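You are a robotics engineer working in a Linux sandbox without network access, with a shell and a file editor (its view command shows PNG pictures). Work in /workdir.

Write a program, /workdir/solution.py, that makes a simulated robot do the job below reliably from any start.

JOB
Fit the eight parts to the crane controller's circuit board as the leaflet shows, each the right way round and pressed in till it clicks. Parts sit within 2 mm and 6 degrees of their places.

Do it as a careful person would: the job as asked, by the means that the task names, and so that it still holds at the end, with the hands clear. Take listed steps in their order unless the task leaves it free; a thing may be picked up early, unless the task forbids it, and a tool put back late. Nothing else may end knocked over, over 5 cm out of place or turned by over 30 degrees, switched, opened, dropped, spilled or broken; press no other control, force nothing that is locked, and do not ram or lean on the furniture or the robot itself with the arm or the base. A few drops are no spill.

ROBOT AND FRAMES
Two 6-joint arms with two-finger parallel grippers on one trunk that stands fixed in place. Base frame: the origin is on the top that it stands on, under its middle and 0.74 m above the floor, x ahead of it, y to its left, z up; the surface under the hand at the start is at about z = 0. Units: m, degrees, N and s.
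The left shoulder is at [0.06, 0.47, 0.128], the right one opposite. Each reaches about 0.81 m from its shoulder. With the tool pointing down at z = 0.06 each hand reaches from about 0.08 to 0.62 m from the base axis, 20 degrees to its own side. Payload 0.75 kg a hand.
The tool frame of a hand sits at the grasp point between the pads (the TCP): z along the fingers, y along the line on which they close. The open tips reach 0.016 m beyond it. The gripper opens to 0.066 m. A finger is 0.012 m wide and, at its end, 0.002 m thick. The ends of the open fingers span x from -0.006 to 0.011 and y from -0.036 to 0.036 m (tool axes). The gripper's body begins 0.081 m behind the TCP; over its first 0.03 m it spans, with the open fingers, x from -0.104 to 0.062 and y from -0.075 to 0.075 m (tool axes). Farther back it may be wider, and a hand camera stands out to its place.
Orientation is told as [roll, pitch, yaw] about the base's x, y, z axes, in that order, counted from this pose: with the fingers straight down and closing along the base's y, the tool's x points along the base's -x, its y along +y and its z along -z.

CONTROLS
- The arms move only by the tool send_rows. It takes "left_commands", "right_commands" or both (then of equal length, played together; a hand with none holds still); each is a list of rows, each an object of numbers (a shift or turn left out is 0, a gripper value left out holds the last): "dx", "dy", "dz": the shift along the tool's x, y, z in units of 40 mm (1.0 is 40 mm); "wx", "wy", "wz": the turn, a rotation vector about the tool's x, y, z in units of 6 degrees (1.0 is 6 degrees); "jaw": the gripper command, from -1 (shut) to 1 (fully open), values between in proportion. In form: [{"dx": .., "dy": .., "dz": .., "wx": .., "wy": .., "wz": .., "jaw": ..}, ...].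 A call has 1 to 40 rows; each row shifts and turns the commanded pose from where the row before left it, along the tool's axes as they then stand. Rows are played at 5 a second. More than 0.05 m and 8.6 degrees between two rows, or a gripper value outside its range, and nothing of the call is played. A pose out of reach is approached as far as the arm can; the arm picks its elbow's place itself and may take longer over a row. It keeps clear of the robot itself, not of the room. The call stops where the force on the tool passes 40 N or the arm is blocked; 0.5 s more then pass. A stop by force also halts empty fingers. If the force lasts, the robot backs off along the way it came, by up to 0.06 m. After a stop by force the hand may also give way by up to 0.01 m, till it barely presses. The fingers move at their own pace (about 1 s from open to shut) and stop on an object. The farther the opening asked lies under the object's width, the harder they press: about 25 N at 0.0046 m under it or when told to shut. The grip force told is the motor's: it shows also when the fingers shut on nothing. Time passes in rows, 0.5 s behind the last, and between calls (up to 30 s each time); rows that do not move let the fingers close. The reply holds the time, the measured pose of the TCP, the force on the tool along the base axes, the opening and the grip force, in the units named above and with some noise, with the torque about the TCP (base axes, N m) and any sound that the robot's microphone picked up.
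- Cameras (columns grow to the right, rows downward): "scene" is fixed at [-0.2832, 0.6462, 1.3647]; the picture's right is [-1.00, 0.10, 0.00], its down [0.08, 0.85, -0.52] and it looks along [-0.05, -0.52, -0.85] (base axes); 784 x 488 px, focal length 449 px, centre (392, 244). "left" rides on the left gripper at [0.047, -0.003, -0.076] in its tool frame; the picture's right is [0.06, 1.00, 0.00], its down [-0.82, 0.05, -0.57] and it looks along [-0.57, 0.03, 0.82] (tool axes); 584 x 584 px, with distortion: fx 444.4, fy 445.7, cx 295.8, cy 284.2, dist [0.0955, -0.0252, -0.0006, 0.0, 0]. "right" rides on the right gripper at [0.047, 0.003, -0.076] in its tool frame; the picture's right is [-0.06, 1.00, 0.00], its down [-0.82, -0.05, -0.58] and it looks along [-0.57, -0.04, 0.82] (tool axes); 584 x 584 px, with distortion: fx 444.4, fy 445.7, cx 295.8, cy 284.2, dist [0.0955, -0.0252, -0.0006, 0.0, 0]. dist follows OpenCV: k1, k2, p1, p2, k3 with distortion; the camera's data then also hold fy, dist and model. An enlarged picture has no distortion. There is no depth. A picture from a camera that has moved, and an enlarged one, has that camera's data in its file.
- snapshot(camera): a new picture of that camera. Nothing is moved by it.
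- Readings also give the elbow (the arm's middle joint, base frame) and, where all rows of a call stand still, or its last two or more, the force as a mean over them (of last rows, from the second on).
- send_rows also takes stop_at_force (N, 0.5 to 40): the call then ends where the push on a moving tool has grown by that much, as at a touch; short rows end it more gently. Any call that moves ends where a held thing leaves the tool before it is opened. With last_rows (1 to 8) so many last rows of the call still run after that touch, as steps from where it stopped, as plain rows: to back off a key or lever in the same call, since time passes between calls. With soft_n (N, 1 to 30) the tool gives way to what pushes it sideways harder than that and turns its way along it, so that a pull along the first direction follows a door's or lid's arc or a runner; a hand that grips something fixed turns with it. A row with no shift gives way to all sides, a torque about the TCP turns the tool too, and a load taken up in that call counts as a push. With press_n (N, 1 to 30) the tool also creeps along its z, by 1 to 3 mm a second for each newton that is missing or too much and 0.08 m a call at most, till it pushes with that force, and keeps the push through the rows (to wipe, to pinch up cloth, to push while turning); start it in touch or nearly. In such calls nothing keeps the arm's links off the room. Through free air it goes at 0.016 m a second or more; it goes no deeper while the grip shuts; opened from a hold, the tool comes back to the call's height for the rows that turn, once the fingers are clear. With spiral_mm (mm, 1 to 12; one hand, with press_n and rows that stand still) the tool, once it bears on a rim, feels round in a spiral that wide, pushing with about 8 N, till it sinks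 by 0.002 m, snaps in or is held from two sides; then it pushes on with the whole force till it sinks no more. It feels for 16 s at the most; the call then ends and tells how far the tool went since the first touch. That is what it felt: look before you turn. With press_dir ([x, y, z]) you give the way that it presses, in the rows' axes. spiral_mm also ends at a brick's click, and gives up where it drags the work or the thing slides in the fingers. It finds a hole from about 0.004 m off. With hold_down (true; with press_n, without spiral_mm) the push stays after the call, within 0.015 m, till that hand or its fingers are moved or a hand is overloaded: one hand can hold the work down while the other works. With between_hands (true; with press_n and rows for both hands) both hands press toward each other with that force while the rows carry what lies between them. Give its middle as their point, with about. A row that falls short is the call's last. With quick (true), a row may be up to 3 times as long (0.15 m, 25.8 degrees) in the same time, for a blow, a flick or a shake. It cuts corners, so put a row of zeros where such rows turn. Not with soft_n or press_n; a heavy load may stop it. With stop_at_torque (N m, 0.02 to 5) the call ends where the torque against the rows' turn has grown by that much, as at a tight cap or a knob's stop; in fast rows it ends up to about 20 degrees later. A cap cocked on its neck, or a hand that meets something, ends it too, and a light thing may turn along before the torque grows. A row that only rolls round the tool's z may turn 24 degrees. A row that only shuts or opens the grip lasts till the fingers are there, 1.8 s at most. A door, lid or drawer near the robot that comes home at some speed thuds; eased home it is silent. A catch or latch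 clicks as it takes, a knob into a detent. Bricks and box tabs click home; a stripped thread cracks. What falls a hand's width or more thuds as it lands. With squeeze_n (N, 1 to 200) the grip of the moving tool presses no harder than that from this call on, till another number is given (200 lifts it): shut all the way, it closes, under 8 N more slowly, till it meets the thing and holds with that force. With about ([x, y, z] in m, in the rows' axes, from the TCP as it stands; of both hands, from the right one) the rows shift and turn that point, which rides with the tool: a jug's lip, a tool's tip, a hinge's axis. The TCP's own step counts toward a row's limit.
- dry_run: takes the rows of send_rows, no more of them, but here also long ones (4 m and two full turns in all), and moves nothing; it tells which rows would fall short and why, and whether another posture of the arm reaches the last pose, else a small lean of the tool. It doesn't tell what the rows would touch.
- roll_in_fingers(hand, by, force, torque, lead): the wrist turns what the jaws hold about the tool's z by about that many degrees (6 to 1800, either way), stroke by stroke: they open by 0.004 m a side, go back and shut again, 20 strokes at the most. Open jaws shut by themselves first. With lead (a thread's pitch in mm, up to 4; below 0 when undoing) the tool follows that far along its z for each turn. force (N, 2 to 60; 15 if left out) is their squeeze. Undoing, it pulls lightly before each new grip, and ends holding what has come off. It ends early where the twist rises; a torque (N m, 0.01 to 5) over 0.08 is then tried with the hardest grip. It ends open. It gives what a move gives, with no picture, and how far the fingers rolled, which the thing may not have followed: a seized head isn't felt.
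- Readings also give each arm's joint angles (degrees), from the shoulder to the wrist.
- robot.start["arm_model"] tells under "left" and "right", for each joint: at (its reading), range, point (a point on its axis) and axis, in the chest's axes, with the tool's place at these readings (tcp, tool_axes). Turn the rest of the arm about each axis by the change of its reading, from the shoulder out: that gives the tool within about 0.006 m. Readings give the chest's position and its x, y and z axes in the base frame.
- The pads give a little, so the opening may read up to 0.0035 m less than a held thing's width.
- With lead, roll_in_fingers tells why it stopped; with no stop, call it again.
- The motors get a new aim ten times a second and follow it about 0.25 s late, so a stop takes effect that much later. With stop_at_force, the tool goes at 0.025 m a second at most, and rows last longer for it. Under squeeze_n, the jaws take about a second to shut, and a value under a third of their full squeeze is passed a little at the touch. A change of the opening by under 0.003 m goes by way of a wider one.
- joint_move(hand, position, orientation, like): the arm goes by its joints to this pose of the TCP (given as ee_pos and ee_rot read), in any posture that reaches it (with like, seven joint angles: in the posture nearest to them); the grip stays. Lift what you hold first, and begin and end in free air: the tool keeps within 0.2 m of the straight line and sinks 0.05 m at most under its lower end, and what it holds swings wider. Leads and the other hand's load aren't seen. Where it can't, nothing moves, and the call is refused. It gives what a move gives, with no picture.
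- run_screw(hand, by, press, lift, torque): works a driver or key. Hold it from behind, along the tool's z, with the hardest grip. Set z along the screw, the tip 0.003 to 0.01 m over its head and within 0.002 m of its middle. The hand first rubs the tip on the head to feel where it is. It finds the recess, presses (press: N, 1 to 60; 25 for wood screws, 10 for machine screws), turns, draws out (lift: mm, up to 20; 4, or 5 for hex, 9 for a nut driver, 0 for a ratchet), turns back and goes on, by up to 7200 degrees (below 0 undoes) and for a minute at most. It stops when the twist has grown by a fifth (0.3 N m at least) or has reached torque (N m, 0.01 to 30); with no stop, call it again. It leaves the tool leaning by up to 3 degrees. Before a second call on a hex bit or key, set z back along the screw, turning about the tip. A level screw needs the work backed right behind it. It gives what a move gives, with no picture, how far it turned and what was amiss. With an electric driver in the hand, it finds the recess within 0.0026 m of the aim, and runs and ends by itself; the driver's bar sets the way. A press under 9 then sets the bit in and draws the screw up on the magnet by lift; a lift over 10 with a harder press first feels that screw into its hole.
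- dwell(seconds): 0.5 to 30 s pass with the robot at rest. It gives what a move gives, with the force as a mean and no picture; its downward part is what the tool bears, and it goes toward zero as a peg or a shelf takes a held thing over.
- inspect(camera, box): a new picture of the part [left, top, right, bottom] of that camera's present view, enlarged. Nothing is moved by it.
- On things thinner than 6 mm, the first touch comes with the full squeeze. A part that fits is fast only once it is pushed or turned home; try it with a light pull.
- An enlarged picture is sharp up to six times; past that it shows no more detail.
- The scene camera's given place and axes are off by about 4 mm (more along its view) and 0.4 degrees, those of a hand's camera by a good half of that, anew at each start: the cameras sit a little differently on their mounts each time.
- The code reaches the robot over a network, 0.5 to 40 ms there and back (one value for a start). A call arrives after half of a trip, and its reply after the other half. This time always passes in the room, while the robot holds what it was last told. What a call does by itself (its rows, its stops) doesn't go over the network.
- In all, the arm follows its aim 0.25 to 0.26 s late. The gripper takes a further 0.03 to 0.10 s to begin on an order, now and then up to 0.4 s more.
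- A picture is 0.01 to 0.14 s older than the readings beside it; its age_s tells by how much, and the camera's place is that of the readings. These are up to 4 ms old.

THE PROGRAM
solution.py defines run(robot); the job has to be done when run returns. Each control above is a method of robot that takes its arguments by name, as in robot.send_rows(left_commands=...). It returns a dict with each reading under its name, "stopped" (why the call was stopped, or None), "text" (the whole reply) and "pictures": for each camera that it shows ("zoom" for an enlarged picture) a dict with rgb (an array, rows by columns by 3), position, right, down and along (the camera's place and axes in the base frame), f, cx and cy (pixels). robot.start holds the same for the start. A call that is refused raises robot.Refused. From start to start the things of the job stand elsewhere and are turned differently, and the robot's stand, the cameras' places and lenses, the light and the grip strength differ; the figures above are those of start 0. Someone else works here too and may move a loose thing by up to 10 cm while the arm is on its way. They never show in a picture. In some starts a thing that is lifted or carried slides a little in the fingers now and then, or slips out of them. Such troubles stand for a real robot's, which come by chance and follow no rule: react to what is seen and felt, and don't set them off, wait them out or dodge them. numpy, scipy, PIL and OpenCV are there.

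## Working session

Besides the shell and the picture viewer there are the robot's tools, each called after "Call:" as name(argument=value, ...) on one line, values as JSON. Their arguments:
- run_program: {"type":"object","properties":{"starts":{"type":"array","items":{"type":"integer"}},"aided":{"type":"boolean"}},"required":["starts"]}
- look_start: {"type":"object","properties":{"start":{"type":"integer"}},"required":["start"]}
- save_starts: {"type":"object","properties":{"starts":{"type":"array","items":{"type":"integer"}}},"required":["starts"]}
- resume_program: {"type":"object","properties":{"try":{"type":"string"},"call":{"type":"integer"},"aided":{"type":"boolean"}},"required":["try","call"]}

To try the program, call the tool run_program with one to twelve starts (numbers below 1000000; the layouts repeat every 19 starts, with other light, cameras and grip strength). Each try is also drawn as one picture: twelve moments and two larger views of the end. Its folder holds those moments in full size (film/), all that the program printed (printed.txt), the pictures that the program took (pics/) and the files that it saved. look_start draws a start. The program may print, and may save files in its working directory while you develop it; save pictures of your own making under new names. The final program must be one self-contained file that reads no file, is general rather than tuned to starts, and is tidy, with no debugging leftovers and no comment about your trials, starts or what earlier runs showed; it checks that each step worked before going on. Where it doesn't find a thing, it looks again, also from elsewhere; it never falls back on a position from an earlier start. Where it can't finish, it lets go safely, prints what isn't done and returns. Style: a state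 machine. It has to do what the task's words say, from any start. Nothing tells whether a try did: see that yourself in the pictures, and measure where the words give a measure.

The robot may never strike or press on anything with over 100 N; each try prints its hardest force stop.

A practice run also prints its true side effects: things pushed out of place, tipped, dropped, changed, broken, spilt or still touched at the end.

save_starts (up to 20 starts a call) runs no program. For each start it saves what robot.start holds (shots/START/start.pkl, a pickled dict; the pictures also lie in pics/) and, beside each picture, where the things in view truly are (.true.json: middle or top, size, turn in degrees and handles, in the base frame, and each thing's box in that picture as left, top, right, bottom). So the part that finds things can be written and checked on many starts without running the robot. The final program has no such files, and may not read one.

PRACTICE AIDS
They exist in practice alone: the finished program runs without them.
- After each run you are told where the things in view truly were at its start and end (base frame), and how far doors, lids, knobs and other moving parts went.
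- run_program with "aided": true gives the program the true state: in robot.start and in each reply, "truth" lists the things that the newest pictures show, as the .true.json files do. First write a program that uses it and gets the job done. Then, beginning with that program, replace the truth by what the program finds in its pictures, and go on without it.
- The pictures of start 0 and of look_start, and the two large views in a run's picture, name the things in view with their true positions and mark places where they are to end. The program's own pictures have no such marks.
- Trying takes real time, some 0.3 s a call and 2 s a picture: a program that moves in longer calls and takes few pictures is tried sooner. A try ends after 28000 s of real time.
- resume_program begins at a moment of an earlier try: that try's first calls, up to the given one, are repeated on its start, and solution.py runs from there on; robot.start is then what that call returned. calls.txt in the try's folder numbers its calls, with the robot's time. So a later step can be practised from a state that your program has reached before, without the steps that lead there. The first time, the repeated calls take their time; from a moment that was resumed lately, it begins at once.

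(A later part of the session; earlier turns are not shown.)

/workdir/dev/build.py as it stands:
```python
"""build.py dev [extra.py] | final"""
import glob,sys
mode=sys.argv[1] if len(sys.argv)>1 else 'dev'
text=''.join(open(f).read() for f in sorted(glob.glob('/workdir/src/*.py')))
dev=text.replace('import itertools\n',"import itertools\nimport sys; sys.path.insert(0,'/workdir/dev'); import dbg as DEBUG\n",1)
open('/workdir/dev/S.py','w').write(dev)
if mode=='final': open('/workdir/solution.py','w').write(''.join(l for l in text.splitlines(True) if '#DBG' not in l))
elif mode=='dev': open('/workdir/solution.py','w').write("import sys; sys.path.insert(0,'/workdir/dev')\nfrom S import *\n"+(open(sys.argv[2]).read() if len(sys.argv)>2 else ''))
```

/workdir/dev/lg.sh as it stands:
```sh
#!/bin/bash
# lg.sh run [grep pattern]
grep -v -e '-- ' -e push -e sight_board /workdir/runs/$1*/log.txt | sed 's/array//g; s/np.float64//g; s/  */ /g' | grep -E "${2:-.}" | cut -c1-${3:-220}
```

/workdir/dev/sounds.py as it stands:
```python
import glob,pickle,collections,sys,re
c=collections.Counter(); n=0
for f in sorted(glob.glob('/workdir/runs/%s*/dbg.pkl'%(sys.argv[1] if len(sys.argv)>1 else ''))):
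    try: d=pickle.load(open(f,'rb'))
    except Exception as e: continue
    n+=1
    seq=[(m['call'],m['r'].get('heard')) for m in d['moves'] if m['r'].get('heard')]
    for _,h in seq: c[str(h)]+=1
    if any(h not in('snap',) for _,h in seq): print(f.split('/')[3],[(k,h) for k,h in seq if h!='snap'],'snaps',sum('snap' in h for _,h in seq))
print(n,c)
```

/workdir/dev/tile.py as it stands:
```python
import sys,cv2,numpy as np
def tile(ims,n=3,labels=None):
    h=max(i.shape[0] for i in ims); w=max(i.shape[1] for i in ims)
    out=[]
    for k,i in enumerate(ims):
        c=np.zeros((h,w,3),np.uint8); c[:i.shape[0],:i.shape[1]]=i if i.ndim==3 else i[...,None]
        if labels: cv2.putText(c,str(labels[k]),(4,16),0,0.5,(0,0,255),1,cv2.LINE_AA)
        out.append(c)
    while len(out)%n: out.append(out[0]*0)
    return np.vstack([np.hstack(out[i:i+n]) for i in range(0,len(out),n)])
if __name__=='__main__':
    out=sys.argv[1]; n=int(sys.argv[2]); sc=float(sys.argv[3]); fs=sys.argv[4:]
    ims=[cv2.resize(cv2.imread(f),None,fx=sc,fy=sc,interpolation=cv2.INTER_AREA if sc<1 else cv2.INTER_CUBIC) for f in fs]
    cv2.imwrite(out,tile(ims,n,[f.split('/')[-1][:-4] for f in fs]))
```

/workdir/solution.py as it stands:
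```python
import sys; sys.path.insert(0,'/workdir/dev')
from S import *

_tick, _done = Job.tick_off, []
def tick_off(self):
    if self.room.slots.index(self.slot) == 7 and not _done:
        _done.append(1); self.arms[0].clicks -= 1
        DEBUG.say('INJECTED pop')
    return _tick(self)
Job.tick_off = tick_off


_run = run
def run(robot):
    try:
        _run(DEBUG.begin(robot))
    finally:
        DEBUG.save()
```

Call:
run_program(starts=[59,8,10], aided=true)

```text
start 59: the program ran to its end; ended at 823 s after 621 calls; force stops 0; side effects: none; picture: runs/038_start59/film.png
truly, at the start (base frame, m): processor module middle [0.154, 0.052, 0.022], turned 14.0 degrees; display module middle [0.089, 0.147, 0.01], turned -61.0 degrees; motor driver middle [0.245, 0.152, 0.026], turned 153.0 degrees; relay middle [0.31, -0.224, 0.027], turned 121.0 degrees; terminal plug middle [0.33, -0.308, 0.025], turned -136.0 degrees; cartridge fuse middle [0.354, -0.007, 0.025], turned -50.0 degrees; speed knob middle [0.103, -0.23, 0.008], turned 166.0 degrees; circuit leaflet middle [0.524, -0.037, 0.133], turned -89.0 degrees; controller circuit board middle [0.238, -0.085, 0.028], turned -90.0 degrees; circuit kit board middle [0.25, -0.085, 0.009], turned -90.0 degrees; teal club t-shirt middle [0.351, 0.331, 0.038], its own corners (two of the hem, then the upper outer ends) [[0.269, 0.344, 0.002], [0.361, 0.358, 0.002], [0.37, 0.231, 0.001], [0.295, 0.407, 0.002]], the middle of its top edge [0.441, 0.272, 0.001], 16% lying open
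truly, at the end (base frame, m): processor module middle [0.212, -0.03, 0.033], turned -90.0 degrees; display module middle [0.266, -0.03, 0.035], turned -89.0 degrees; motor driver middle [0.212, -0.085, 0.037], turned -90.0 degrees; motor driver middle [0.266, -0.085, 0.037], turned -90.0 degrees; relay middle [0.266, -0.123, 0.039], turned -89.0 degrees; terminal plug middle [0.267, -0.157, 0.036], turned -89.0 degrees; cartridge fuse middle [0.213, -0.157, 0.036], turned 91.0 degrees; speed knob middle [0.212, -0.123, 0.04], turned -177.0 degrees; teal club t-shirt middle [0.351, 0.331, 0.038], its own corners (two of the hem, then the upper outer ends) [[0.269, 0.344, 0.002], [0.361, 0.358, 0.002], [0.37, 0.231, 0.001], [0.295, 0.407, 0.002]], the middle of its top edge [0.441, 0.272, 0.001], 16% lying open; teal club t-shirt middle [0.354, -0.556, 0.035], its own corners (two of the hem, then the upper outer ends) [[0.381, -0.6, 0.001], [0.343, -0.56, 0.001], [0.379, -0.446, 0.001], [0.388, -0.527, 0.001]], the middle of its top edge [0.373, -0.533, 0.066], 16% lying open; controller circuit board middle [0.238, -0.085, 0.028], turned -90.0 degrees; circuit kit board middle [0.25, -0.085, 0.009], turned -90.0 degrees; folded club t-shirt middle [0.04, -0.763, 0.031], turned -89.0 degrees
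All eight parts are fitted.

start 8: the program ran to its end; ended at 877 s after 630 calls; force stops 0; side effects: none; picture: runs/038_start8/film.png
truly, at the start (base frame, m): processor module middle [0.314, 0.128, 0.022], turned 71.0 degrees; display module middle [0.128, 0.251, 0.01], turned 65.0 degrees; motor driver middle [0.094, 0.065, 0.026], turned -151.0 degrees; motor driver middle [0.355, 0.22, 0.012], turned -92.0 degrees; relay middle [0.037, 0.116, 0.009], turned 24.0 degrees; terminal plug middle [0.306, -0.184, 0.025], turned -39.0 degrees; controller circuit board middle [0.188, -0.035, 0.028], turned -90.0 degrees; circuit leaflet middle [0.481, -0.056, 0.133], turned -90.0 degrees; circuit kit board middle [0.2, -0.035, 0.009], turned -90.0 degrees; teal club t-shirt middle [0.301, 0.381, 0.038], its own corners (two of the hem, then the upper outer ends) [[0.219, 0.394, 0.002], [0.311, 0.408, 0.002], [0.32, 0.281, 0.001], [0.245, 0.457, 0.002]], the middle of its top edge [0.391, 0.322, 0.001], 16% lying open
truly, at the end (base frame, m): processor module middle [0.162, 0.02, 0.033], turned -90.0 degrees; display module middle [0.216, 0.02, 0.035], turned -90.0 degrees; motor driver middle [0.216, -0.035, 0.037], turned -90.0 degrees; motor driver middle [0.162, -0.035, 0.037], turned -90.0 degrees; relay middle [0.216, -0.074, 0.039], turned -90.0 degrees; terminal plug middle [0.216, -0.107, 0.036], turned -90.0 degrees; cartridge fuse middle [0.162, -0.107, 0.036], turned 91.0 degrees; speed knob middle [0.162, -0.073, 0.04], turned -3.0 degrees; teal club t-shirt middle [0.301, 0.381, 0.038], its own corners (two of the hem, then the upper outer ends) [[0.219, 0.394, 0.002], [0.311, 0.408, 0.002], [0.32, 0.281, 0.001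], [0.245, 0.457, 0.002]], the middle of its top edge [0.391, 0.322, 0.001], 16% lying open; teal club t-shirt middle [0.304, -0.507, 0.035], its own corners (two of the hem, then the upper outer ends) [[0.33, -0.55, 0.001], [0.293, -0.51, 0.001], [0.329, -0.397, 0.001], [0.338, -0.477, 0.001]], the middle of its top edge [0.323, -0.483, 0.066], 16% lying open; controller circuit board middle [0.188, -0.035, 0.028], turned -90.0 degrees; folded club t-shirt middle [-0.01, -0.713, 0.031], turned -89.0 degrees; circuit kit board middle [0.2, -0.035, 0.009], turned -90.0 degrees; folded club t-shirt middle [-0.002, -0.708, 0.01], turned -91.0 degrees
All eight parts are fitted.

start 10: the program ran to its end; ended at 916 s after 679 calls; force stops 0; side effects: none; picture: runs/038_start10/film.png
truly, at the start (base frame, m): processor module middle [0.087, 0.238, 0.008], turned 180.0 degrees; display module middle [0.306, 0.255, 0.01], turned 178.0 degrees; motor driver middle [0.342, 0.09, 0.012], turned -72.0 degrees; motor driver middle [0.09, 0.099, 0.026], turned 156.0 degrees; relay middle [0.194, -0.349, 0.014], turned 125.0 degrees; terminal plug middle [0.304, -0.134, 0.025], turned 142.0 degrees; speed knob middle [0.299, 0.081, 0.021], turned 36.0 degrees; circuit leaflet middle [0.47, -0.035, 0.133], turned -90.0 degrees; controller circuit board middle [0.188, -0.035, 0.028], turned -90.0 degrees; circuit kit board middle [0.2, -0.035, 0.009], turned -90.0 degrees; teal club t-shirt middle [0.304, -0.507, 0.035], its own corners (two of the hem, then the upper outer ends) [[0.33, -0.55, 0.001], [0.293, -0.51, 0.001], [0.329, -0.397, 0.001], [0.338, -0.477, 0.001]], the middle of its top edge [0.323, -0.483, 0.066], 16% lying open; teal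 club t-shirt middle [0.301, 0.381, 0.038], its own corners (two of the hem, then the upper outer ends) [[0.219, 0.394, 0.002], [0.311, 0.408, 0.002], [0.32, 0.281, 0.001], [0.245, 0.457, 0.002]], the middle of its top edge [0.391, 0.322, 0.001], 16% lying open
truly, at the end (base frame, m): processor module middle [0.162, 0.02, 0.033], turned -90.0 degrees; display module middle [0.216, 0.02, 0.035], turned -90.0 degrees; motor driver middle [0.162, -0.035, 0.037], turned -90.0 degrees; motor driver middle [0.216, -0.035, 0.037], turned -90.0 degrees; relay middle [0.216, -0.073, 0.039], turned -90.0 degrees; terminal plug middle [0.216, -0.107, 0.036], turned -90.0 degrees; cartridge fuse middle [0.162, -0.107, 0.036], turned -89.0 degrees; speed knob middle [0.162, -0.073, 0.04], turned -74.0 degrees; teal club t-shirt middle [0.302, 0.381, 0.038], its own corners (two of the hem, then the upper outer ends) [[0.219, 0.394, 0.002], [0.311, 0.408, 0.002], [0.32, 0.281, 0.001], [0.245, 0.457, 0.002]], the middle of its top edge [0.391, 0.322, 0.001], 16% lying open; teal club t-shirt middle [0.304, -0.507, 0.035], its own corners (two of the hem, then the upper outer ends) [[0.33, -0.55, 0.001], [0.293, -0.51, 0.001], [0.329, -0.397, 0.001], [0.338, -0.477, 0.001]], the middle of its top edge [0.323, -0.483, 0.066], 16% lying open; folded club t-shirt middle [-0.01, -0.713, 0.031], turned -89.0 degrees; controller circuit board middle [0.188, -0.035, 0.028], turned -90.0 degrees; folded club t-shirt middle [-0.002, -0.708, 0.01], turned -91.0 degrees; circuit kit board middle [0.2, -0.035, 0.009], turned -90.0 degrees
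All eight parts are fitted.
```

```bash
cd /workdir; python dev/sounds.py 038; for r in 59 8 10; do echo == $r; dev/lg.sh 038_start$r/../038_start$r "checked|TROUBLE|INJ" 2>/dev/null | tail -42 | cut -c1-140 | awk 'NR%1==0' | tail -${N:-30}; done 2>&1 | head -120
```

```text
3 Counter({'snap': 24})
== 59
[409 597s] checked speed 0.58 [-0.12 2.04 0.3 0.09 -0. 0.78] True ('speed ', ([ 212., -123., 40.]), -177.0, 0)
[412 606s] checked cartr 0.41 [2.2 0.02 0.16 0.01 1.05 0.49] True ('cartri', ([ 212., -157., 36.]), 90.0, 0)
[426 619s] checked cartr 0.40 [ 2.37 0.27 0.33 -0.02 1.09 0.47] True ('cartri', ([ 212., -157., 36.]), 91.0, 0)
[440 633s] checked cartr 0.41 [ 2.41 0.37 0.63 -0.06 1.1 0.46] True ('cartri', ([ 212., -157., 36.]), 91.0, 0)
[443 635s] checked termi 0.62 [-0.52 -0.22 0.83 0.17 0.28 -0.14] True ('termin', ([ 266., -157., 36.]), -89.0, 1)
[456 648s] checked termi 0.61 [-0.62 -0.17 0.65 0.09 0.23 -0.29] True ('termin', ([ 266., -157., 36.]), -89.0, 1)
[469 660s] checked termi 0.61 [-0.59 -0.19 0.89 0.1 0.25 -0.32] True ('termin', ([ 266., -157., 36.]), -89.0, 1)
[472 663s] checked relay 0.75 [-0.36 0.14 0.2 -0. 0.07 0.89] True ('relay', ([ 266., -123., 39.]), -90.0, 0)
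[485 676s] checked relay 0.78 [-0.22 0.18 0.35 -0.1 0.13 0.84] True ('relay', ([ 266., -123., 39.]), -89.0, 0)
[498 689s] checked relay 0.75 [-0.17 0.17 0.34 -0.09 0.21 0.92] True ('relay', ([ 266., -123., 39.]), -89.0, 0)
[501 691s] checked motor 0.59 [-0.33 -0.05 -0.18 0.08 -0.11 0.31] True ('motor ', ([266., -85., 37.]), -90.0, 0)
[513 703s] checked motor 0.60 [-0.21 -0.11 -0.14 0.06 -0.05 0.29] True ('motor ', ([266., -85., 37.]), -90.0, 0)
[527 717s] checked motor 0.60 [-0.44 -0.01 -0.15 0.05 -0.18 0.14] True ('motor ', ([266., -85., 37.]), -90.0, 0)
[530 724s] checked motor 0.53 [ 0.28 -0.17 -0.41 0.05 -0.05 0.36] True ('motor ', ([212., -85., 37.]), -90.0, 0)
[542 736s] checked motor 0.58 [ 0.38 -0.07 -0.44 0.01 0.13 0.05] True ('motor ', ([212., -85., 37.]), -90.0, 0)
[558 753s] checked motor 0.56 [ 0.43 0.01 -0.61 -0.05 0.11 0.13] True ('motor ', ([212., -85., 37.]), -90.0, 0)
[561 756s] checked proce 0.78 [-0.29 -0.33 -0.15 0.1 -0.08 0.28] True ('proces', ([212., -30., 33.]), -90.0, 0)
[573 767s] checked proce 0.78 [-0.24 0.18 0.04 0.01 -0.02 0.04] True ('proces', ([212., -30., 33.]), -90.0, 0)
[586 780s] checked proce 0.78 [-0.32 0.08 0.12 0.02 -0.05 0.14] True ('proces', ([212., -30., 33.]), -90.0, 0)
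[589 785s] checked displ 0.72 [ 1.17 0.03 0.43 0.02 0.56 -0.59] True ('displa', ([266., -30., 35.]), -90.0, 0)
[604 800s] checked displ 0.70 [ 0.25 -0.02 0.43 0.11 0.22 -0.94] True ('displa', ([266., -30., 35.]), -89.0, 0)
[618 815s] checked displ 0.70 [ 0.36 0.19 0.54 0.05 0.24 -0.84] True ('displa', ([266., -30., 35.]), -89.0, 0)
[620 817s] checked proce 0.76 [-0.1 0.73 0.14 -0.12 0.13 -0.15] None ('proces', ([212., -30., 33.]), -90.0, 0)
[620 817s] checked displ 0.69 [-0.24 0.23 0.34 0.04 0.14 -0.65] None ('displa', ([266., -30., 35.]), -89.0, 0)
[620 817s] checked motor 0.69 [ 0.23 0.61 -0.4 -0.35 0.08 0.62] None ('motor ', ([266., -85., 37.]), -90.0, 0)
[620 817s] checked motor 0.84 [-0.09 0.02 -0.53 -0.05 -0.04 0.78] None ('motor ', ([212., -85., 37.]), -90.0, 0)
[620 817s] checked relay 0.74 [ 0.08 -0.45 0.35 -0.1 0. 0.12] None ('relay', ([ 266., -123., 39.]), -89.0, 0)
[620 817s] checked termi 0.73 [-0.41 0.1 0.41 -0.24 0.18 -0.26] None ('termin', ([ 267., -157., 36.]), -89.0, 1)
[620 817s] checked cartr 0.65 [-0.25 -0.79 0.15 0.25 -0.01 -0.2 ] None ('cartri', ([ 213., -157., 36.]), 91.0, 0)
[620 817s] checked speed 0.70 [-1.68 -1.03 0.18 0.14 -0.09 0.53] None ('speed ', ([ 212., -123., 40.]), -177.0, 0)
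== 8
[436 664s] checked speed 0.62 [-0.25 1.81 -0.24 0.17 -0.06 0.69] True ('speed ', ([162., -73., 40.]), -3.0, 0)
[439 666s] checked cartr 0.69 [-0.24 3.14 0.93 -0.9 -0.12 0.81] True ('cartri', ([ 162., -107., 36.]), 91.0, 0)
[453 679s] checked cartr 0.78 [-0.32 3.13 1.06 -0.99 -0.14 0.31] True ('cartri', ([ 162., -107., 36.]), 91.0, 0)
[459 687s] checked cartr 0.66 [-0.61 3.14 0.72 -1.02 -0.09 0.45] True ('cartri', ([ 162., -107., 36.]), 91.0, 0)
[462 694s] checked termi 0.61 [-0.68 0.4 -0.01 -0.42 0.03 0.55] True ('termin', ([ 216., -107., 36.]), -90.0, 0)
[482 715s] checked termi 0.61 [-1.99 2.39 0.14 -1.38 -0.28 0.66] True ('termin', ([ 216., -107., 36.]), -90.0, 1)
[490 725s] checked termi 0.61 [-0.65 -1.49 -0.03 0.34 0.21 -0.05] True ('termin', ([ 216., -107., 36.]), -90.0, 1)
[493 728s] checked relay 0.78 [-0.16 -0.08 0.09 -0.33 -0.19 1.2 ] True ('relay', ([216., -74., 39.]), -90.0, 1)
[500 736s] checked relay 0.82 [ 0.29 -0.01 0.13 -0.34 -0. 1.13] True ('relay', ([216., -74., 39.]), -90.0, 0)
[514 750s] checked relay 0.81 [ 0.09 -0.61 0.13 -0.3 -0.03 1.07] True ('relay', ([216., -74., 39.]), -90.0, 0)
[517 752s] checked motor 0.72 [ 0.2 -0.04 -0.3 -0.07 0.08 0.51] True ('motor ', ([216., -35., 37.]), -90.0, 0)
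[525 762s] checked motor 0.72 [ 0.05 0.15 -0.51 -0.03 0.01 0.28] True ('motor ', ([216., -35., 37.]), -90.0, 0)
[540 777s] checked motor 0.72 [-0.02 -0.01 -0.43 -0.01 -0.01 0.25] True ('motor ', ([216., -35., 37.]), -90.0, 0)
[543 781s] checked motor 0.61 [ 0.33 -0.1 0.24 0.03 0.04 0.27] True ('motor ', ([162., -35., 37.]), -90.0, 0)
[551 792s] checked motor 0.64 [ 0.21 -0.25 0.35 0.11 0.03 0.21] True ('motor ', ([162., -35., 37.]), -90.0, 0)
[566 806s] checked motor 0.60 [ 0.24 -0.07 0.24 0.04 0.11 0.07] True ('motor ', ([162., -35., 37.]), -90.0, 0)
[569 809s] checked proce 0.74 [-0.17 0.05 -0.09 0.1 0.03 0.23] True ('proces', ([162., 20., 33.]), -90.0, 0)
[576 818s] checked proce 0.80 [ 0.04 0.23 -0.13 0.07 0.08 0.15] True ('proces', ([162., 20., 33.]), -90.0, 0)
[592 834s] checked proce 0.80 [-0.09 -0.2 0.09 0.13 -0.02 0.01] True ('proces', ([162., 20., 33.]), -90.0, 0)
[595 838s] checked displ 0.71 [ 0.73 -0.59 0.14 0.21 0.43 -0.53] True ('displa', ([216., 20., 35.]), -90.0, 0)
[611 854s] checked displ 0.70 [ 0.4 -0.15 0.13 0.13 0.14 -0.65] True ('displa', ([216., 20., 35.]), -90.0, 0)
[627 869s] checked displ 0.68 [ 0.26 -0.17 0.21 0.13 0.02 -0.53] True ('displa', ([216., 20., 35.]), -90.0, 0)
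[629 871s] checked proce 0.74 [ 0. 1.43 0.15 -0.27 0.15 -0.22] None ('proces', ([162., 20., 33.]), -90.0, 0)
[629 871s] checked displ 0.66 [ 0.13 0.17 0.1 0.04 0.04 -0.58] None ('displa', ([216., 20., 35.]), -90.0, 0)
[629 871s] checked motor 0.72 [-0.1 0.06 -0.45 0.02 -0.04 0.01] None ('motor ', ([216., -35., 37.]), -90.0, 0)
[629 871s] checked motor 0.80 [-0.08 0.11 0.3 -0.01 -0.03 0.49] None ('motor ', ([162., -35., 37.]), -90.0, 0)
[629 871s] checked relay 0.75 [ 0.09 0.04 -0.14 -0.15 -0.12 -0.11] None ('relay', ([216., -74., 39.]), -90.0, 0)
[629 871s] checked termi 0.70 [-0.44 0.2 -0.14 -0.26 0.1 -0.54] None ('termin', ([ 216., -107., 36.]), -90.0, 1)
[629 871s] checked cartr 0.54 [-0.42 -0.23 0.73 0.13 -0.08 -0.63] None ('cartri', ([ 162., -107., 36.]), 91.0, 0)
[629 871s] checked speed 0.66 [-2.42 -0.42 -0.2 0.03 -0.29 0.21] None ('speed ', ([162., -73., 40.]), -3.0, 0)
== 10
[450 666s] checked cartr 0.64 [ 0.81 2.47 0.85 -0.83 -0.02 0.97] True ('cartri', ([ 162., -107., 36.]), -89.0, 1)
[467 683s] checked cartr 0.71 [ 1.28 2.3 1.38 -0.78 -0.01 1.05] True ('cartri', ([ 162., -107., 36.]), -88.0, 1)
[470 690s] checked termi 0.61 [-0.09 -0.07 0.09 -0.26 0.25 0.61] True ('termin', ([ 216., -106., 36.]), -90.0, 0)
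[489 710s] checked termi 0.59 [-2.01 2.01 0.2 -1.42 -0.78 1.25] True ('termin', ([ 216., -107., 36.]), -90.0, 0)
[508 730s] checked termi 0.60 [-0.14 -0.32 0.39 -0.31 -0.01 0.48] True ('termin', ([ 216., -107., 36.]), -90.0, 0)
[511 732s] checked relay 0.74 [ 0.12 0.2 0.37 -0.43 -0.16 1.1 ] True ('relay', ([216., -73., 39.]), -90.0, 0)
[528 750s] checked relay 0.78 [ 0.34 -0.07 0.15 -0.43 -0.18 1.09] True ('relay', ([216., -73., 39.]), -90.0, 0)
[544 766s] checked relay 0.76 [ 0.29 -0.07 0.32 -0.44 -0.28 0.98] True ('relay', ([216., -73., 39.]), -90.0, 0)
[547 768s] checked motor 0.69 [-0.01 0.02 0.1 -0.33 0.01 1.26] True ('motor ', ([216., -35., 37.]), -90.0, 0)
[564 786s] checked motor 0.71 [-0.06 0.15 0.13 -0.31 -0.02 1.02] True ('motor ', ([216., -35., 37.]), -90.0, 0)
[572 797s] checked motor 0.72 [-0.05 -0.11 0.04 -0.27 -0.03 1.11] True ('motor ', ([216., -35., 37.]), -90.0, 0)
[575 801s] checked motor 0.57 [10.44 1.34 0.28 -0.34 1.48 3.2 ] True ('motor ', ([162., -35., 37.]), -90.0, 0)
[591 817s] checked motor 0.56 [ 0.23 0.09 0.04 -0.06 -0.3 1. ] True ('motor ', ([162., -35., 37.]), -90.0, 0)
[606 832s] checked motor 0.56 [ 0.41 -0.24 -0.08 0.02 -0.13 0.75] True ('motor ', ([162., -35., 37.]), -90.0, 0)
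[609 835s] checked proce 0.75 [-0.45 -0.5 -0.12 0.1 -0.3 0.85] True ('proces', ([162., 21., 33.]), -90.0, 0)
[623 849s] checked proce 0.74 [-0.86 -0.44 0.06 0.07 -0.48 0.76] True ('proces', ([162., 20., 33.]), -90.0, 0)
[637 862s] checked proce 0.77 [-0.9 -0.23 0.26 0.03 -0.5 0.76] True ('proces', ([162., 20., 33.]), -90.0, 0)
[640 866s] checked displ 0.62 [ 0.27 0.37 0.08 -0. 0.39 -0.44] True ('displa', ([216., 20., 35.]), -90.0, 0)
[656 883s] checked displ 0.67 [ 0.08 0.41 -0.21 0.2 0.18 -1.13] True ('displa', ([216., 20., 35.]), -90.0, 0)
[674 903s] checked displ 0.66 [ 0.48 0.55 -0.2 0.12 0.34 -1.01] True ('displa', ([216., 20., 35.]), -90.0, 0)
[676 905s] checked proce 0.75 [-0.42 0.85 0.26 -0.23 -0.17 0.62] None ('proces', ([162., 20., 33.]), -90.0, 0)
[676 905s] checked displ 0.62 [-0.46 0.54 -0.43 -0.12 0.09 -0.24] None ('displa', ([216., 20., 35.]), -90.0, 0)
[676 905s] checked motor 0.63 [ 0.01 -0.19 -0.07 -0.56 0.04 1.39] None ('motor ', ([216., -35., 37.]), -90.0, 0)
[676 905s] checked motor 0.83 [-0.09 -0.14 0. -0.13 0.01 1.95] None ('motor ', ([162., -35., 37.]), -90.0, 0)
[676 905s] checked relay 0.71 [-0.06 -0.45 0.14 -0.55 0.14 1.04] None ('relay', ([216., -73., 39.]), -90.0, 0)
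[676 905s] checked termi 0.68 [ 0.18 0.79 -0.2 -0.48 0.16 -0.34] None ('termin', ([ 216., -107., 36.]), -90.0, 0)
[676 905s] checked cartr 0.46 [ 0.6 -0.43 0.32 0.13 0.22 -0.14] None ('cartri', ([ 162., -107., 36.]), -89.0, 1)
[676 905s] checked speed 0.71 [-1.25 -0.27 -0.44 0.11 -0.27 -0.65] None ('speed ', ([162., -73., 40.]), -74.0, 0)
[678 911s] checked motor 0.50 [ 0.03 0.03 0.1 0.19 -0.42 1.5 ] None ('motor ', ([162., -35., 37.]), -90.0, 0)
[678 911s] checked cartr 0.62 [ 0.7 -0.36 1.09 0.31 0.26 0.92] None ('cartri', ([ 162., -107., 36.]), -89.0, 1)
```

```bash
cd /workdir; rm -rf runs/03[0-8]*/pics; python dev/build.py dev dev/x_drop2.py
```

```text
(no output)
```

Call:
run_program(starts=[26,33,36,31], aided=true)

```text
start 26: the program ran to its end; ended at 1035 s after 635 calls; force stops 0; side effects: none; picture: runs/039_start26/film.png
truly, at the start (base frame, m): processor module middle [0.143, 0.05, 0.022], turned -21.0 degrees; terminal plug middle [0.086, -0.085, 0.025], turned 60.0 degrees; cartridge fuse middle [0.15, -0.212, 0.025], turned 95.0 degrees; speed knob middle [0.062, -0.251, 0.008], turned -28.0 degrees; teal club t-shirt middle [0.301, 0.331, 0.038], its own corners (two of the hem, then the upper outer ends) [[0.219, 0.344, 0.002], [0.311, 0.358, 0.002], [0.32, 0.231, 0.001], [0.245, 0.407, 0.002]], the middle of its top edge [0.391, 0.272, 0.001], 16% lying open; teal club t-shirt middle [0.304, -0.556, 0.035], its own corners (two of the hem, then the upper outer ends) [[0.331, -0.6, 0.001], [0.293, -0.56, 0.001], [0.329, -0.446, 0.001], [0.338, -0.527, 0.001]], the middle of its top edge [0.323, -0.533, 0.066], 16% lying open; circuit leaflet middle [0.478, -0.111, 0.133], turned -90.0 degrees; track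 kit board middle [0.265, 0.405, -0.18], turned -90.0 degrees; controller circuit board middle [0.188, -0.085, 0.028], turned -90.0 degrees; circuit kit board middle [0.2, -0.085, 0.009], turned -90.0 degrees
truly, at the end (base frame, m): processor module middle [0.161, -0.03, 0.034], turned -90.0 degrees; display module middle [0.215, -0.03, 0.035], turned -90.0 degrees; motor driver middle [0.161, -0.085, 0.037], turned -90.0 degrees; motor driver middle [0.215, -0.085, 0.037], turned -90.0 degrees; relay middle [0.216, -0.123, 0.039], turned -90.0 degrees; terminal plug middle [0.215, -0.157, 0.036], turned -91.0 degrees; cartridge fuse middle [0.161, -0.157, 0.036], turned -89.0 degrees; speed knob middle [0.161, -0.123, 0.04], turned -30.0 degrees; teal club t-shirt middle [0.301, 0.331, 0.038], its own corners (two of the hem, then the upper outer ends) [[0.219, 0.344, 0.002], [0.311, 0.358, 0.002], [0.32, 0.231, 0.001], [0.245, 0.407, 0.002]], the middle of its top edge [0.391, 0.272, 0.001], 16% lying open; teal club t-shirt middle [0.304, -0.556, 0.035], its own corners (two of the hem, then the upper outer ends) [[0.331, -0.6, 0.001], [0.293, -0.56, 0.001], [0.329, -0.446, 0.001], [0.338, -0.527, 0.001]], the middle of its top edge [0.323, -0.533, 0.066], 16% lying open; controller circuit board middle [0.187, -0.085, 0.028], turned -90.0 degrees; circuit kit board middle [0.2, -0.085, 0.009], turned -90.0 degrees; circuit leaflet middle [0.48, -0.111, 0.133], turned -89.0 degrees; track kit board middle [0.265, 0.405, -0.18], turned -90.0 degrees
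truly, parts that move: brown carton left bottom flap turns from 90 (shut) to 0 (open) degrees: 0 at the start, 0 to 0 on the way, 0 at the end; brown carton left wall turns from 90 (shut) to 0 (open) degrees: 2 at the start, 2 to 2 on the way, 2 at the end; brown carton front bottom flap turns from 90 (shut) to 0 (open) degrees: 0 at the start, 0 to 0 on the way, 0 at the end
Setback: injected
Setback: injected
Setback: injected
Setback: injected
All eight parts are fitted.

start 33: the program ran to its end; ended at 1389 s after 841 calls; force stops 0; side effects: none; picture: runs/039_start33/film.png
truly, at the start (base frame, m): processor module middle [0.161, 0.128, 0.013], turned 89.0 degrees; display module middle [0.464, 0.075, 0.018], turned -171.0 degrees; motor driver middle [0.441, 0.178, 0.012], turned -108.0 degrees; terminal plug middle [0.197, -0.132, 0.025], turned -84.0 degrees; cartridge fuse middle [0.247, -0.302, 0.011], turned -17.0 degrees; speed knob middle [0.364, -0.181, 0.021], turned -41.0 degrees; controller circuit board middle [0.288, -0.035, 0.028], turned -90.0 degrees; circuit kit board middle [0.3, -0.035, 0.009], turned -90.0 degrees; circuit leaflet middle [0.573, -0.026, 0.133], turned -88.0 degrees; teal club t-shirt middle [0.401, 0.381, 0.038], its own corners (two of the hem, then the upper outer ends) [[0.319, 0.394, 0.002], [0.411, 0.408, 0.002], [0.42, 0.281, 0.001], [0.345, 0.457, 0.002]], the middle of its top edge [0.491, 0.322, 0.001], 16% lying open; teal club t-shirt middle [0.404, -0.506, 0.035], its own corners (two of the hem, then the upper outer ends) [[0.431, -0.55, 0.001], [0.393, -0.51, 0.001], [0.429, -0.396, 0.001], [0.438, -0.477, 0.001]], the middle of its top edge [0.423, -0.483, 0.066], 16%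 lying open
truly, at the end (base frame, m): processor module middle [0.261, 0.019, 0.033], turned -90.0 degrees; display module middle [0.315, 0.02, 0.035], turned -90.0 degrees; motor driver middle [0.315, -0.036, 0.037], turned -89.0 degrees; motor driver middle [0.261, -0.036, 0.037], turned -90.0 degrees; relay middle [0.315, -0.074, 0.039], turned -90.0 degrees; terminal plug middle [0.315, -0.108, 0.036], turned -91.0 degrees; cartridge fuse middle [0.261, -0.108, 0.036], turned -89.0 degrees; speed knob middle [0.261, -0.074, 0.04], turned -152.0 degrees; teal club t-shirt middle [0.401, 0.381, 0.038], its own corners (two of the hem, then the upper outer ends) [[0.319, 0.394, 0.002], [0.411, 0.408, 0.002], [0.42, 0.281, 0.001], [0.345, 0.457, 0.002]], the middle of its top edge [0.491, 0.322, 0.001], 16% lying open; teal club t-shirt middle [0.404, -0.506, 0.035], its own corners (two of the hem, then the upper outer ends) [[0.431, -0.55, 0.001], [0.393, -0.51, 0.001], [0.429, -0.396, 0.001], [0.438, -0.477, 0.001]], the middle of its top edge [0.423, -0.483, 0.066], 16% lying open; folded club t-shirt middle [0.09, -0.713, 0.031], turned -89.0 degrees; folded club t-shirt middle [0.099, -0.708, 0.01], turned -91.0 degrees; controller circuit board middle [0.287, -0.036, 0.028], turned -90.0 degrees
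truly, parts that move: brown carton back bottom flap turns from 90 (shut) to 0 (open) degrees: 0 at the start, 0 to 0 on the way, 0 at the end
Setback: injected
Setback: injected
Setback: injected
Setback: the motor driver is not gripped as meant
Setback: the board is not to be seen
Setback: the motor driver is not seen to sit in its slot
Setback: injected
Setback: injected
Setback: injected
All eight parts are fitted.

start 36: the program ran to its end; ended at 920 s after 565 calls; force stops 0; side effects: none; picture: runs/039_start36/film.png
truly, at the start (base frame, m): processor module middle [0.435, 0.055, 0.014], turned -107.0 degrees; display module middle [0.397, 0.227, 0.011], turned -75.0 degrees; motor driver middle [0.132, 0.162, 0.012], turned -171.0 degrees; motor driver middle [0.303, 0.188, 0.026], turned -131.0 degrees; relay middle [0.2, -0.065, 0.027], turned 68.0 degrees; terminal plug middle [0.2, -0.01, 0.025], turned -94.0 degrees; cartridge fuse middle [0.369, -0.181, 0.025], turned 130.0 degrees; speed knob middle [0.356, -0.268, 0.021], turned 132.0 degrees; controller circuit board middle [0.288, -0.035, 0.028], turned -90.0 degrees; circuit kit board middle [0.3, -0.035, 0.009], turned -90.0 degrees; circuit leaflet middle [0.58, 0.008, 0.133], turned -89.0 degrees; teal club t-shirt middle [0.401, 0.381, 0.038], its own corners (two of the hem, then the upper outer ends) [[0.319, 0.394, 0.002], [0.411, 0.408, 0.002], [0.42, 0.281, 0.001], [0.345, 0.457, 0.002]], the middle of its top edge [0.491, 0.322, 0.001], 16% lying open; teal club t-shirt middle [0.404, -0.506, 0.035], its own corners (two of the hem, then the upper outer ends) [[0.431, -0.55, 0.001], [0.393, -0.51, 0.001], [0.429, -0.396, 0.001], [0.438, -0.477, 0.001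]], the middle of its top edge [0.423, -0.483, 0.066], 16% lying open
truly, at the end (base frame, m): processor module middle [0.261, 0.019, 0.033], turned -90.0 degrees; display module middle [0.315, 0.02, 0.035], turned -90.0 degrees; motor driver middle [0.261, -0.035, 0.037], turned -90.0 degrees; motor driver middle [0.315, -0.035, 0.037], turned -90.0 degrees; relay middle [0.316, -0.074, 0.039], turned -90.0 degrees; terminal plug middle [0.316, -0.107, 0.036], turned -90.0 degrees; cartridge fuse middle [0.261, -0.108, 0.036], turned -90.0 degrees; speed knob middle [0.262, -0.073, 0.04], turned -75.0 degrees; teal club t-shirt middle [0.401, 0.381, 0.038], its own corners (two of the hem, then the upper outer ends) [[0.319, 0.394, 0.002], [0.411, 0.408, 0.002], [0.42, 0.281, 0.001], [0.345, 0.457, 0.002]], the middle of its top edge [0.491, 0.322, 0.001], 16% lying open; teal club t-shirt middle [0.404, -0.506, 0.035], its own corners (two of the hem, then the upper outer ends) [[0.431, -0.55, 0.001], [0.393, -0.51, 0.001], [0.429, -0.396, 0.001], [0.438, -0.477, 0.001]], the middle of its top edge [0.423, -0.483, 0.066], 16% lying open; folded club t-shirt middle [0.09, -0.713, 0.031], turned -89.0 degrees; folded club t-shirt middle [0.099, -0.708, 0.01], turned -91.0 degrees; controller circuit board middle [0.287, -0.035, 0.028], turned -90.0 degrees
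Setback: the board is not to be seen
Setback: injected
All eight parts are fitted.

start 31: the program ran to its end; ended at 1370 s after 817 calls; force stops 1, the hardest at 43 N; side effects: none; picture: runs/039_start31/film.png
truly, at the start (base frame, m): processor module middle [0.319, -0.104, 0.022], turned 16.0 degrees; motor driver middle [0.233, 0.134, 0.026], turned -66.0 degrees; motor driver middle [0.359, 0.119, 0.012], turned -128.0 degrees; terminal plug middle [0.291, -0.171, 0.025], turned 14.0 degrees; cartridge fuse middle [0.249, 0.05, 0.025], turned 64.0 degrees; speed knob middle [0.276, -0.208, 0.021], turned -86.0 degrees; circuit leaflet middle [0.463, -0.066, 0.133], turned -91.0 degrees; controller circuit board middle [0.188, -0.085, 0.028], turned -90.0 degrees; circuit kit board middle [0.2, -0.085, 0.009], turned -90.0 degrees; teal club t-shirt middle [0.301, 0.331, 0.038], its own corners (two of the hem, then the upper outer ends) [[0.219, 0.344, 0.002], [0.311, 0.358, 0.002], [0.32, 0.231, 0.001], [0.245, 0.407, 0.002]], the middle of its top edge [0.391, 0.272, 0.001], 16% lying open; teal club t-shirt middle [0.304, -0.556, 0.035], its own corners (two of the hem, then the upper outer ends) [[0.331, -0.6, 0.001], [0.293, -0.56, 0.001], [0.329, -0.446, 0.001], [0.338, -0.527, 0.001]], the middle of its top edge [0.323, -0.533, 0.066], 16% lying open
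truly, at the end (base frame, m): processor module middle [0.162, -0.03, 0.033], turned -90.0 degrees; display module middle [0.216, -0.03, 0.035], turned -90.0 degrees; motor driver middle [0.216, -0.084, 0.037], turned -90.0 degrees; motor driver middle [0.162, -0.084, 0.037], turned -90.0 degrees; relay middle [0.216, -0.122, 0.039], turned -90.0 degrees; terminal plug middle [0.216, -0.156, 0.036], turned -90.0 degrees; cartridge fuse middle [0.162, -0.157, 0.036], turned -90.0 degrees; speed knob middle [0.196, -0.139, 0.035], turned -118.0 degrees; teal club t-shirt middle [0.304, 0.334, 0.035], its own corners (two of the hem, then the upper outer ends) [[0.219, 0.344, 0.002], [0.311, 0.358, 0.001], [0.32, 0.231, 0.001], [0.245, 0.407, 0.002]], the middle of its top edge [0.391, 0.272, 0.001], 16% lying open; teal club t-shirt middle [0.304, -0.556, 0.035], its own corners (two of the hem, then the upper outer ends) [[0.331, -0.6, 0.001], [0.293, -0.56, 0.001], [0.329, -0.446, 0.001], [0.338, -0.527, 0.001]], the middle of its top edge [0.323, -0.533, 0.066], 16% lying open; controller circuit board middle [0.188, -0.084, 0.028], turned -90.0 degrees; circuit kit board middle [0.2, -0.085, 0.009], turned -90.0 degrees
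Setback: injected
Setback: the right arm stopped in row 2 (right hand): the held thing left the tool
Setback: injected
Setback: injected
Setback: injected
Setback: injected
Setback: the speed knob is not where it was
Setback: the speed knob is not where it was
Setback: the speed knob is not where it was
Setback: the speed knob is not where it was
Setback: the speed knob is not where it was
Setback: the right arm stopped in row 4 (right hand): the force on the tool passed its limit at 43 N (the readings are from after the stop)
Setback: the speed knob is not where it was
Not fitted: speed knob
```

```bash
cd /workdir; ls runs | tail -6; python dev/sounds.py 039; dev/lg.sh 039_start31 | awk '/INJECTED speed/{f=1} f' | cut -c1-230 | head -90
```

```text
038_start59
038_start8
039_start26
039_start31
039_start33
039_start36
039_start33 [(373, 'pop')] snaps 9
4 Counter({'snap': 32, 'pop': 1})
[637 1023s] INJECTED speed knob None 0.00
[637 1023s] TROUBLE injected 
[644 1036s] candidates yellow [ 192. -142.] 2.63 black [ 200. -105.] 0.60 black [ 215. -140.] 0.54 black [160. -62.] 0.29 black [ 158. -100.] 0.24 black [212. -52.] 0.14 black [ 210. -102.] 0.13 black [ 65. -270.] 0.11 b
[648 1041s] seen [('speed ', 129, 64, 0.53)] (([ 193., -142., 36.]), 62, 90, 'low 25.6') TRUE ('speed ', ([ 197., -140., 35.]), -118.0, 90)
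[648 1041s] plan speed knob right down at [298. -87. 14.] rest 0 width 20 28 slant 60 30 roll 0
[650 1049s] relocated 0.10 -110.99 [-0.03 -0.14 0.16 -1.14 -6.34 0.65]
[650 1049s] TROUBLE the speed knob is not where it was 
[655 1056s] seen [('speed ', 111, 112, 0.48)] (([ 193., -142., 35.]), 62, 91, 'low 24.9') TRUE ('speed ', ([ 197., -140., 35.]), -118.0, 90)
[655 1056s] plan speed knob right down at [298. -87. 14.] rest 0 width 20 28 slant 61 30 roll 0
[657 1062s] relocated 0.10 -110.98 [-0.05 -0.16 -0.1 -2.15 -6.25 0.45]
[657 1062s] TROUBLE the speed knob is not where it was 
[662 1069s] seen [('speed ', 120, 102, 0.5)] (([ 193., -142., 35.]), -118, 91, 'low 25.1') TRUE ('speed ', ([ 197., -140., 35.]), -118.0, 90)
[662 1069s] plan speed knob right down at [298. -87. 14.] rest 0 width 20 28 slant 61 30 roll 0
[664 1076s] relocated 0.10 -110.14 [-0.03 -0.1 -0.91 -3.94 -5.33 0.14]
[664 1076s] TROUBLE the speed knob is not where it was 
[669 1084s] seen [('speed ', 110, 131, 0.47)] (([ 193., -141., 35.]), -118, 91, 'low 24.8') TRUE ('speed ', ([ 197., -140., 35.]), -118.0, 90)
[675 1095s] candidates yellow [ 192. -140.] 0.91 black [ 208. -100.] 0.30 black [160. -60.] 0.19 black [ 215. -142.] 0.19 black [ 158. -102.] 0.14 black [ 65. -270.] 0.11 blue [ 342. -105.] 0.11 black [212. -52.] 0.09 bl
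[679 1101s] seen [('speed ', 135, 68, 0.55)] (([ 193., -142., 36.]), 60, 90, 'low 25.8') TRUE ('speed ', ([ 197., -140., 35.]), -118.0, 90)
[679 1101s] plan speed knob right down at [298. -87. 14.] rest 0 width 20 28 slant 60 30 roll 0
[681 1108s] relocated 0.10 -106.88 [-0.08 -0.2 -0.13 -1.36 -5.79 0.5 ]
[681 1108s] TROUBLE the speed knob is not where it was 
[686 1116s] seen [('speed ', 109, 134, 0.47)] (([ 193., -141., 35.]), 62, 91, 'low 24.7') TRUE ('speed ', ([ 197., -140., 35.]), -118.0, 90)
[692 1128s] candidates black [ 210. -100.] 0.32 yellow [ 192. -140.] 0.27 black [160. -60.] 0.20 black [ 158. -100.] 0.18 black [212. -52.] 0.12 black [ 65. -270.] 0.11 blue [ 342. -105.] 0.11 black [ 65. -235.] 0.07 gre
[696 1133s] seen [('speed ', 141, 71, 0.56)] (([ 193., -142., 36.]), 60, 91, 'low 25.8') TRUE ('speed ', ([ 197., -140., 35.]), -118.0, 90)
[696 1133s] plan speed knob right down at [298. -87. 14.] rest 0 width 20 28 slant 61 30 roll 0
[698 1141s] relocated 0.10 -110.92 [-0.03 -0.13 -0.05 -1.11 -5.86 0.39]
[698 1141s] TROUBLE the speed knob is not where it was 
[703 1148s] seen [('speed ', 108, 112, 0.47)] (([ 193., -142., 35.]), 62, 91, 'low 24.8') TRUE ('speed ', ([ 197., -140., 35.]), -118.0, 90)
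[719 1179s] candidates black [ 210. -100.] 0.32 black [160. -60.] 0.20 black [ 158. -100.] 0.18 black [212. -52.] 0.12 black [ 65. -270.] 0.11 blue [ 342. -105.] 0.11 black [ 65. -235.] 0.07 black [ 362. -500.] 0.07 blac
[723 1186s] seen [('speed ', -109, 28, 0.12)] (([ 158., -325., 17.]), -30, 113, 'low 5.2') TRUE ('cartri', ([ 162., -158., 36.]), -90.0, 1)
[728 1195s] route [-6.7, -11.3, -12.8, -14.9, 2.0]
[739 1215s] candidates black [ 210. -100.] 0.32 black [160. -60.] 0.20 black [ 158. -100.] 0.18 yellow [360. 390.] 0.13 black [212. -52.] 0.12 black [ 65. -270.] 0.11 blue [ 342. -105.] 0.11 rose [462. 162.] 0.11 rose [4
[744 1229s] seen [('speed ', -110, 8, 0.08)] (([351., 377., 6.]), -61, 78, 'low -4.9') TRUE ('proces', ([162., -30., 33.]), -90.0, 0)
[749 1240s] seen [('speed ', -155, 31, 0.02)] (([ 472., -318., 18.]), 113, 67, 'low 5.7') TRUE ('termin', ([ 216., -157., 36.]), -90.0, 0)
[765 1266s] candidates black [ 210. -100.] 0.32 black [ 158. -100.] 0.18 black [212. -52.] 0.12 black [ 65. -270.] 0.11 blue [ 342. -105.] 0.11 rose [462. 162.] 0.11 rose [495. 170.] 0.10 black [ 65. -235.] 0.07 black [1
[769 1274s] seen [('speed ', 194, 94, 0.68)] (([ 192., -140., 35.]), -158, 89, 'low 24.9') TRUE ('speed ', ([ 197., -140., 35.]), -118.0, 90)
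[769 1274s] plan speed knob right down at [ 185. -262. 15.] rest 0 width 20 28 slant 29 54 roll 5
[771 1281s] relocated 0.72 170.23 [ 0.21 0.15 -0.09 1. -0.5 1.19]
[772 1282s] TROUBLE the right arm stopped in row 4 (right hand): the force on the tool passed its limit at 43 N (the readings are from after the stop) 
[777 1291s] seen [('speed ', 192, 112, 0.67)] (([ 192., -139., 35.]), -119, 89, 'low 25.3') TRUE ('speed ', ([ 196., -139., 35.]), -118.0, 90)
[777 1291s] plan speed knob right down at [ 188. -262. 16.] rest 0 width 20 28 slant 37 42 roll 10
[779 1302s] relocated 0.37 20.29 [ 0.23 0.74 0.18 1.01 -1.12 0.25]
[779 1302s] TROUBLE the speed knob is not where it was 
[784 1309s] seen [('speed ', 107, 110, 0.47)] (([ 193., -141., 35.]), -116, 91, 'low 24.7') TRUE ('speed ', ([ 196., -139., 35.]), -118.0, 90)
[800 1337s] candidates black [ 158. -100.] 0.18 black [ 208. -108.] 0.13 black [ 65. -270.] 0.11 blue [ 342. -105.] 0.11 rose [462. 162.] 0.11 rose [495. 170.] 0.10 black [210. -70.] 0.09 black [ 312. -340.] 0.09 black [
[816 1366s] candidates black [ 158. -100.] 0.18 black [ 208. -108.] 0.13 black [ 65. -270.] 0.11 blue [ 342. -105.] 0.11 rose [462. 162.] 0.11 rose [495. 170.] 0.10 black [210. -70.] 0.09 black [ 312. -340.] 0.09 black [
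[817 1370s] memory 478 cpu 219.42
```

```bash
cd /workdir; cat dev/show.py; ls runs/039_start31 runs/039_start31/film
```

```text
"""show.py run first last [step] : tiles pictures with their overlays"""
import sys; sys.path.insert(0,'/workdir/dev')
import dbg,S
from S import *
from tile import tile
K={k.name:k for k in KINDS}
d=dbg.load(sys.argv[1]); a,b=int(sys.argv[2]),int(sys.argv[3]); size=int(sys.argv[4]) if len(sys.argv)>4 else 400; ims=[]; lab=[]
for i,p in enumerate(d['pics']):
    if not a<=p['call']<=b: continue
    pic=dbg.repic(S,p); im=dbg.bgr(pic,.8,False); hull=[]
    for n in d['notes']:
        if n['pic']!=i: continue
        if n['tag']=='part': dbg.draw(S,K[n['kind']],pic,n['pose'],im=im); hull=[carry(n['pose'],K[n['kind']].hull)]
        if n['tag']=='hover':
            room=Room()
            for s,f in zip(room.slots,n['filled']): s.filled=f
            room.refresh(); dbg.draw(S,room.board_shape,pic.without(hull),n['pose'],(255,0,255),im=im)
    ims.append(cv2.resize(im,(size,size),interpolation=cv2.INTER_AREA)); lab.append('%d %s'%(p['call'],p['side'][0]))
cv2.imwrite('/tmp/o.png',tile(ims,min(len(ims),1900//size),lab))
runs/039_start31:
calls.txt
dbg.pkl
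film
film.png
job101.pkl
job128.pkl
job142.pkl
job155.pkl
job182.pkl
job199.pkl
job231.pkl
job251.pkl
job273.pkl
job316.pkl
job341.pkl
job360.pkl
job371.pkl
job382.pkl
job397.pkl
job421.pkl
job440.pkl
job467.pkl
job477.pkl
job492.pkl
job509.pkl
job528.pkl
job568.pkl
job580.pkl
job591.pkl
job622.pkl
job637.pkl
job648.pkl
job655.pkl
job662.pkl
job679.pkl
job696.pkl
job769.pkl
job777.pkl
log.txt
pics
printed.txt
solution.py

runs/039_start31/film:
00_0s.png
01_42s.png
02_87s.png
03_141s.png
04_216s.png
05_306s.png
06_481s.png
07_668s.png
08_873s.png
09_1021s.png
10_1194s.png
11_1370s.png
```

```bash
cd /workdir; timeout 200 python dev/show.py 039_start31 645 657 380; cp /tmp/o.png /tmp/o1.png; timeout 200 python dev/show.py 039_start31 766 780 380; cp /tmp/o.png /tmp/o2.png
```

```text
(no output)
```

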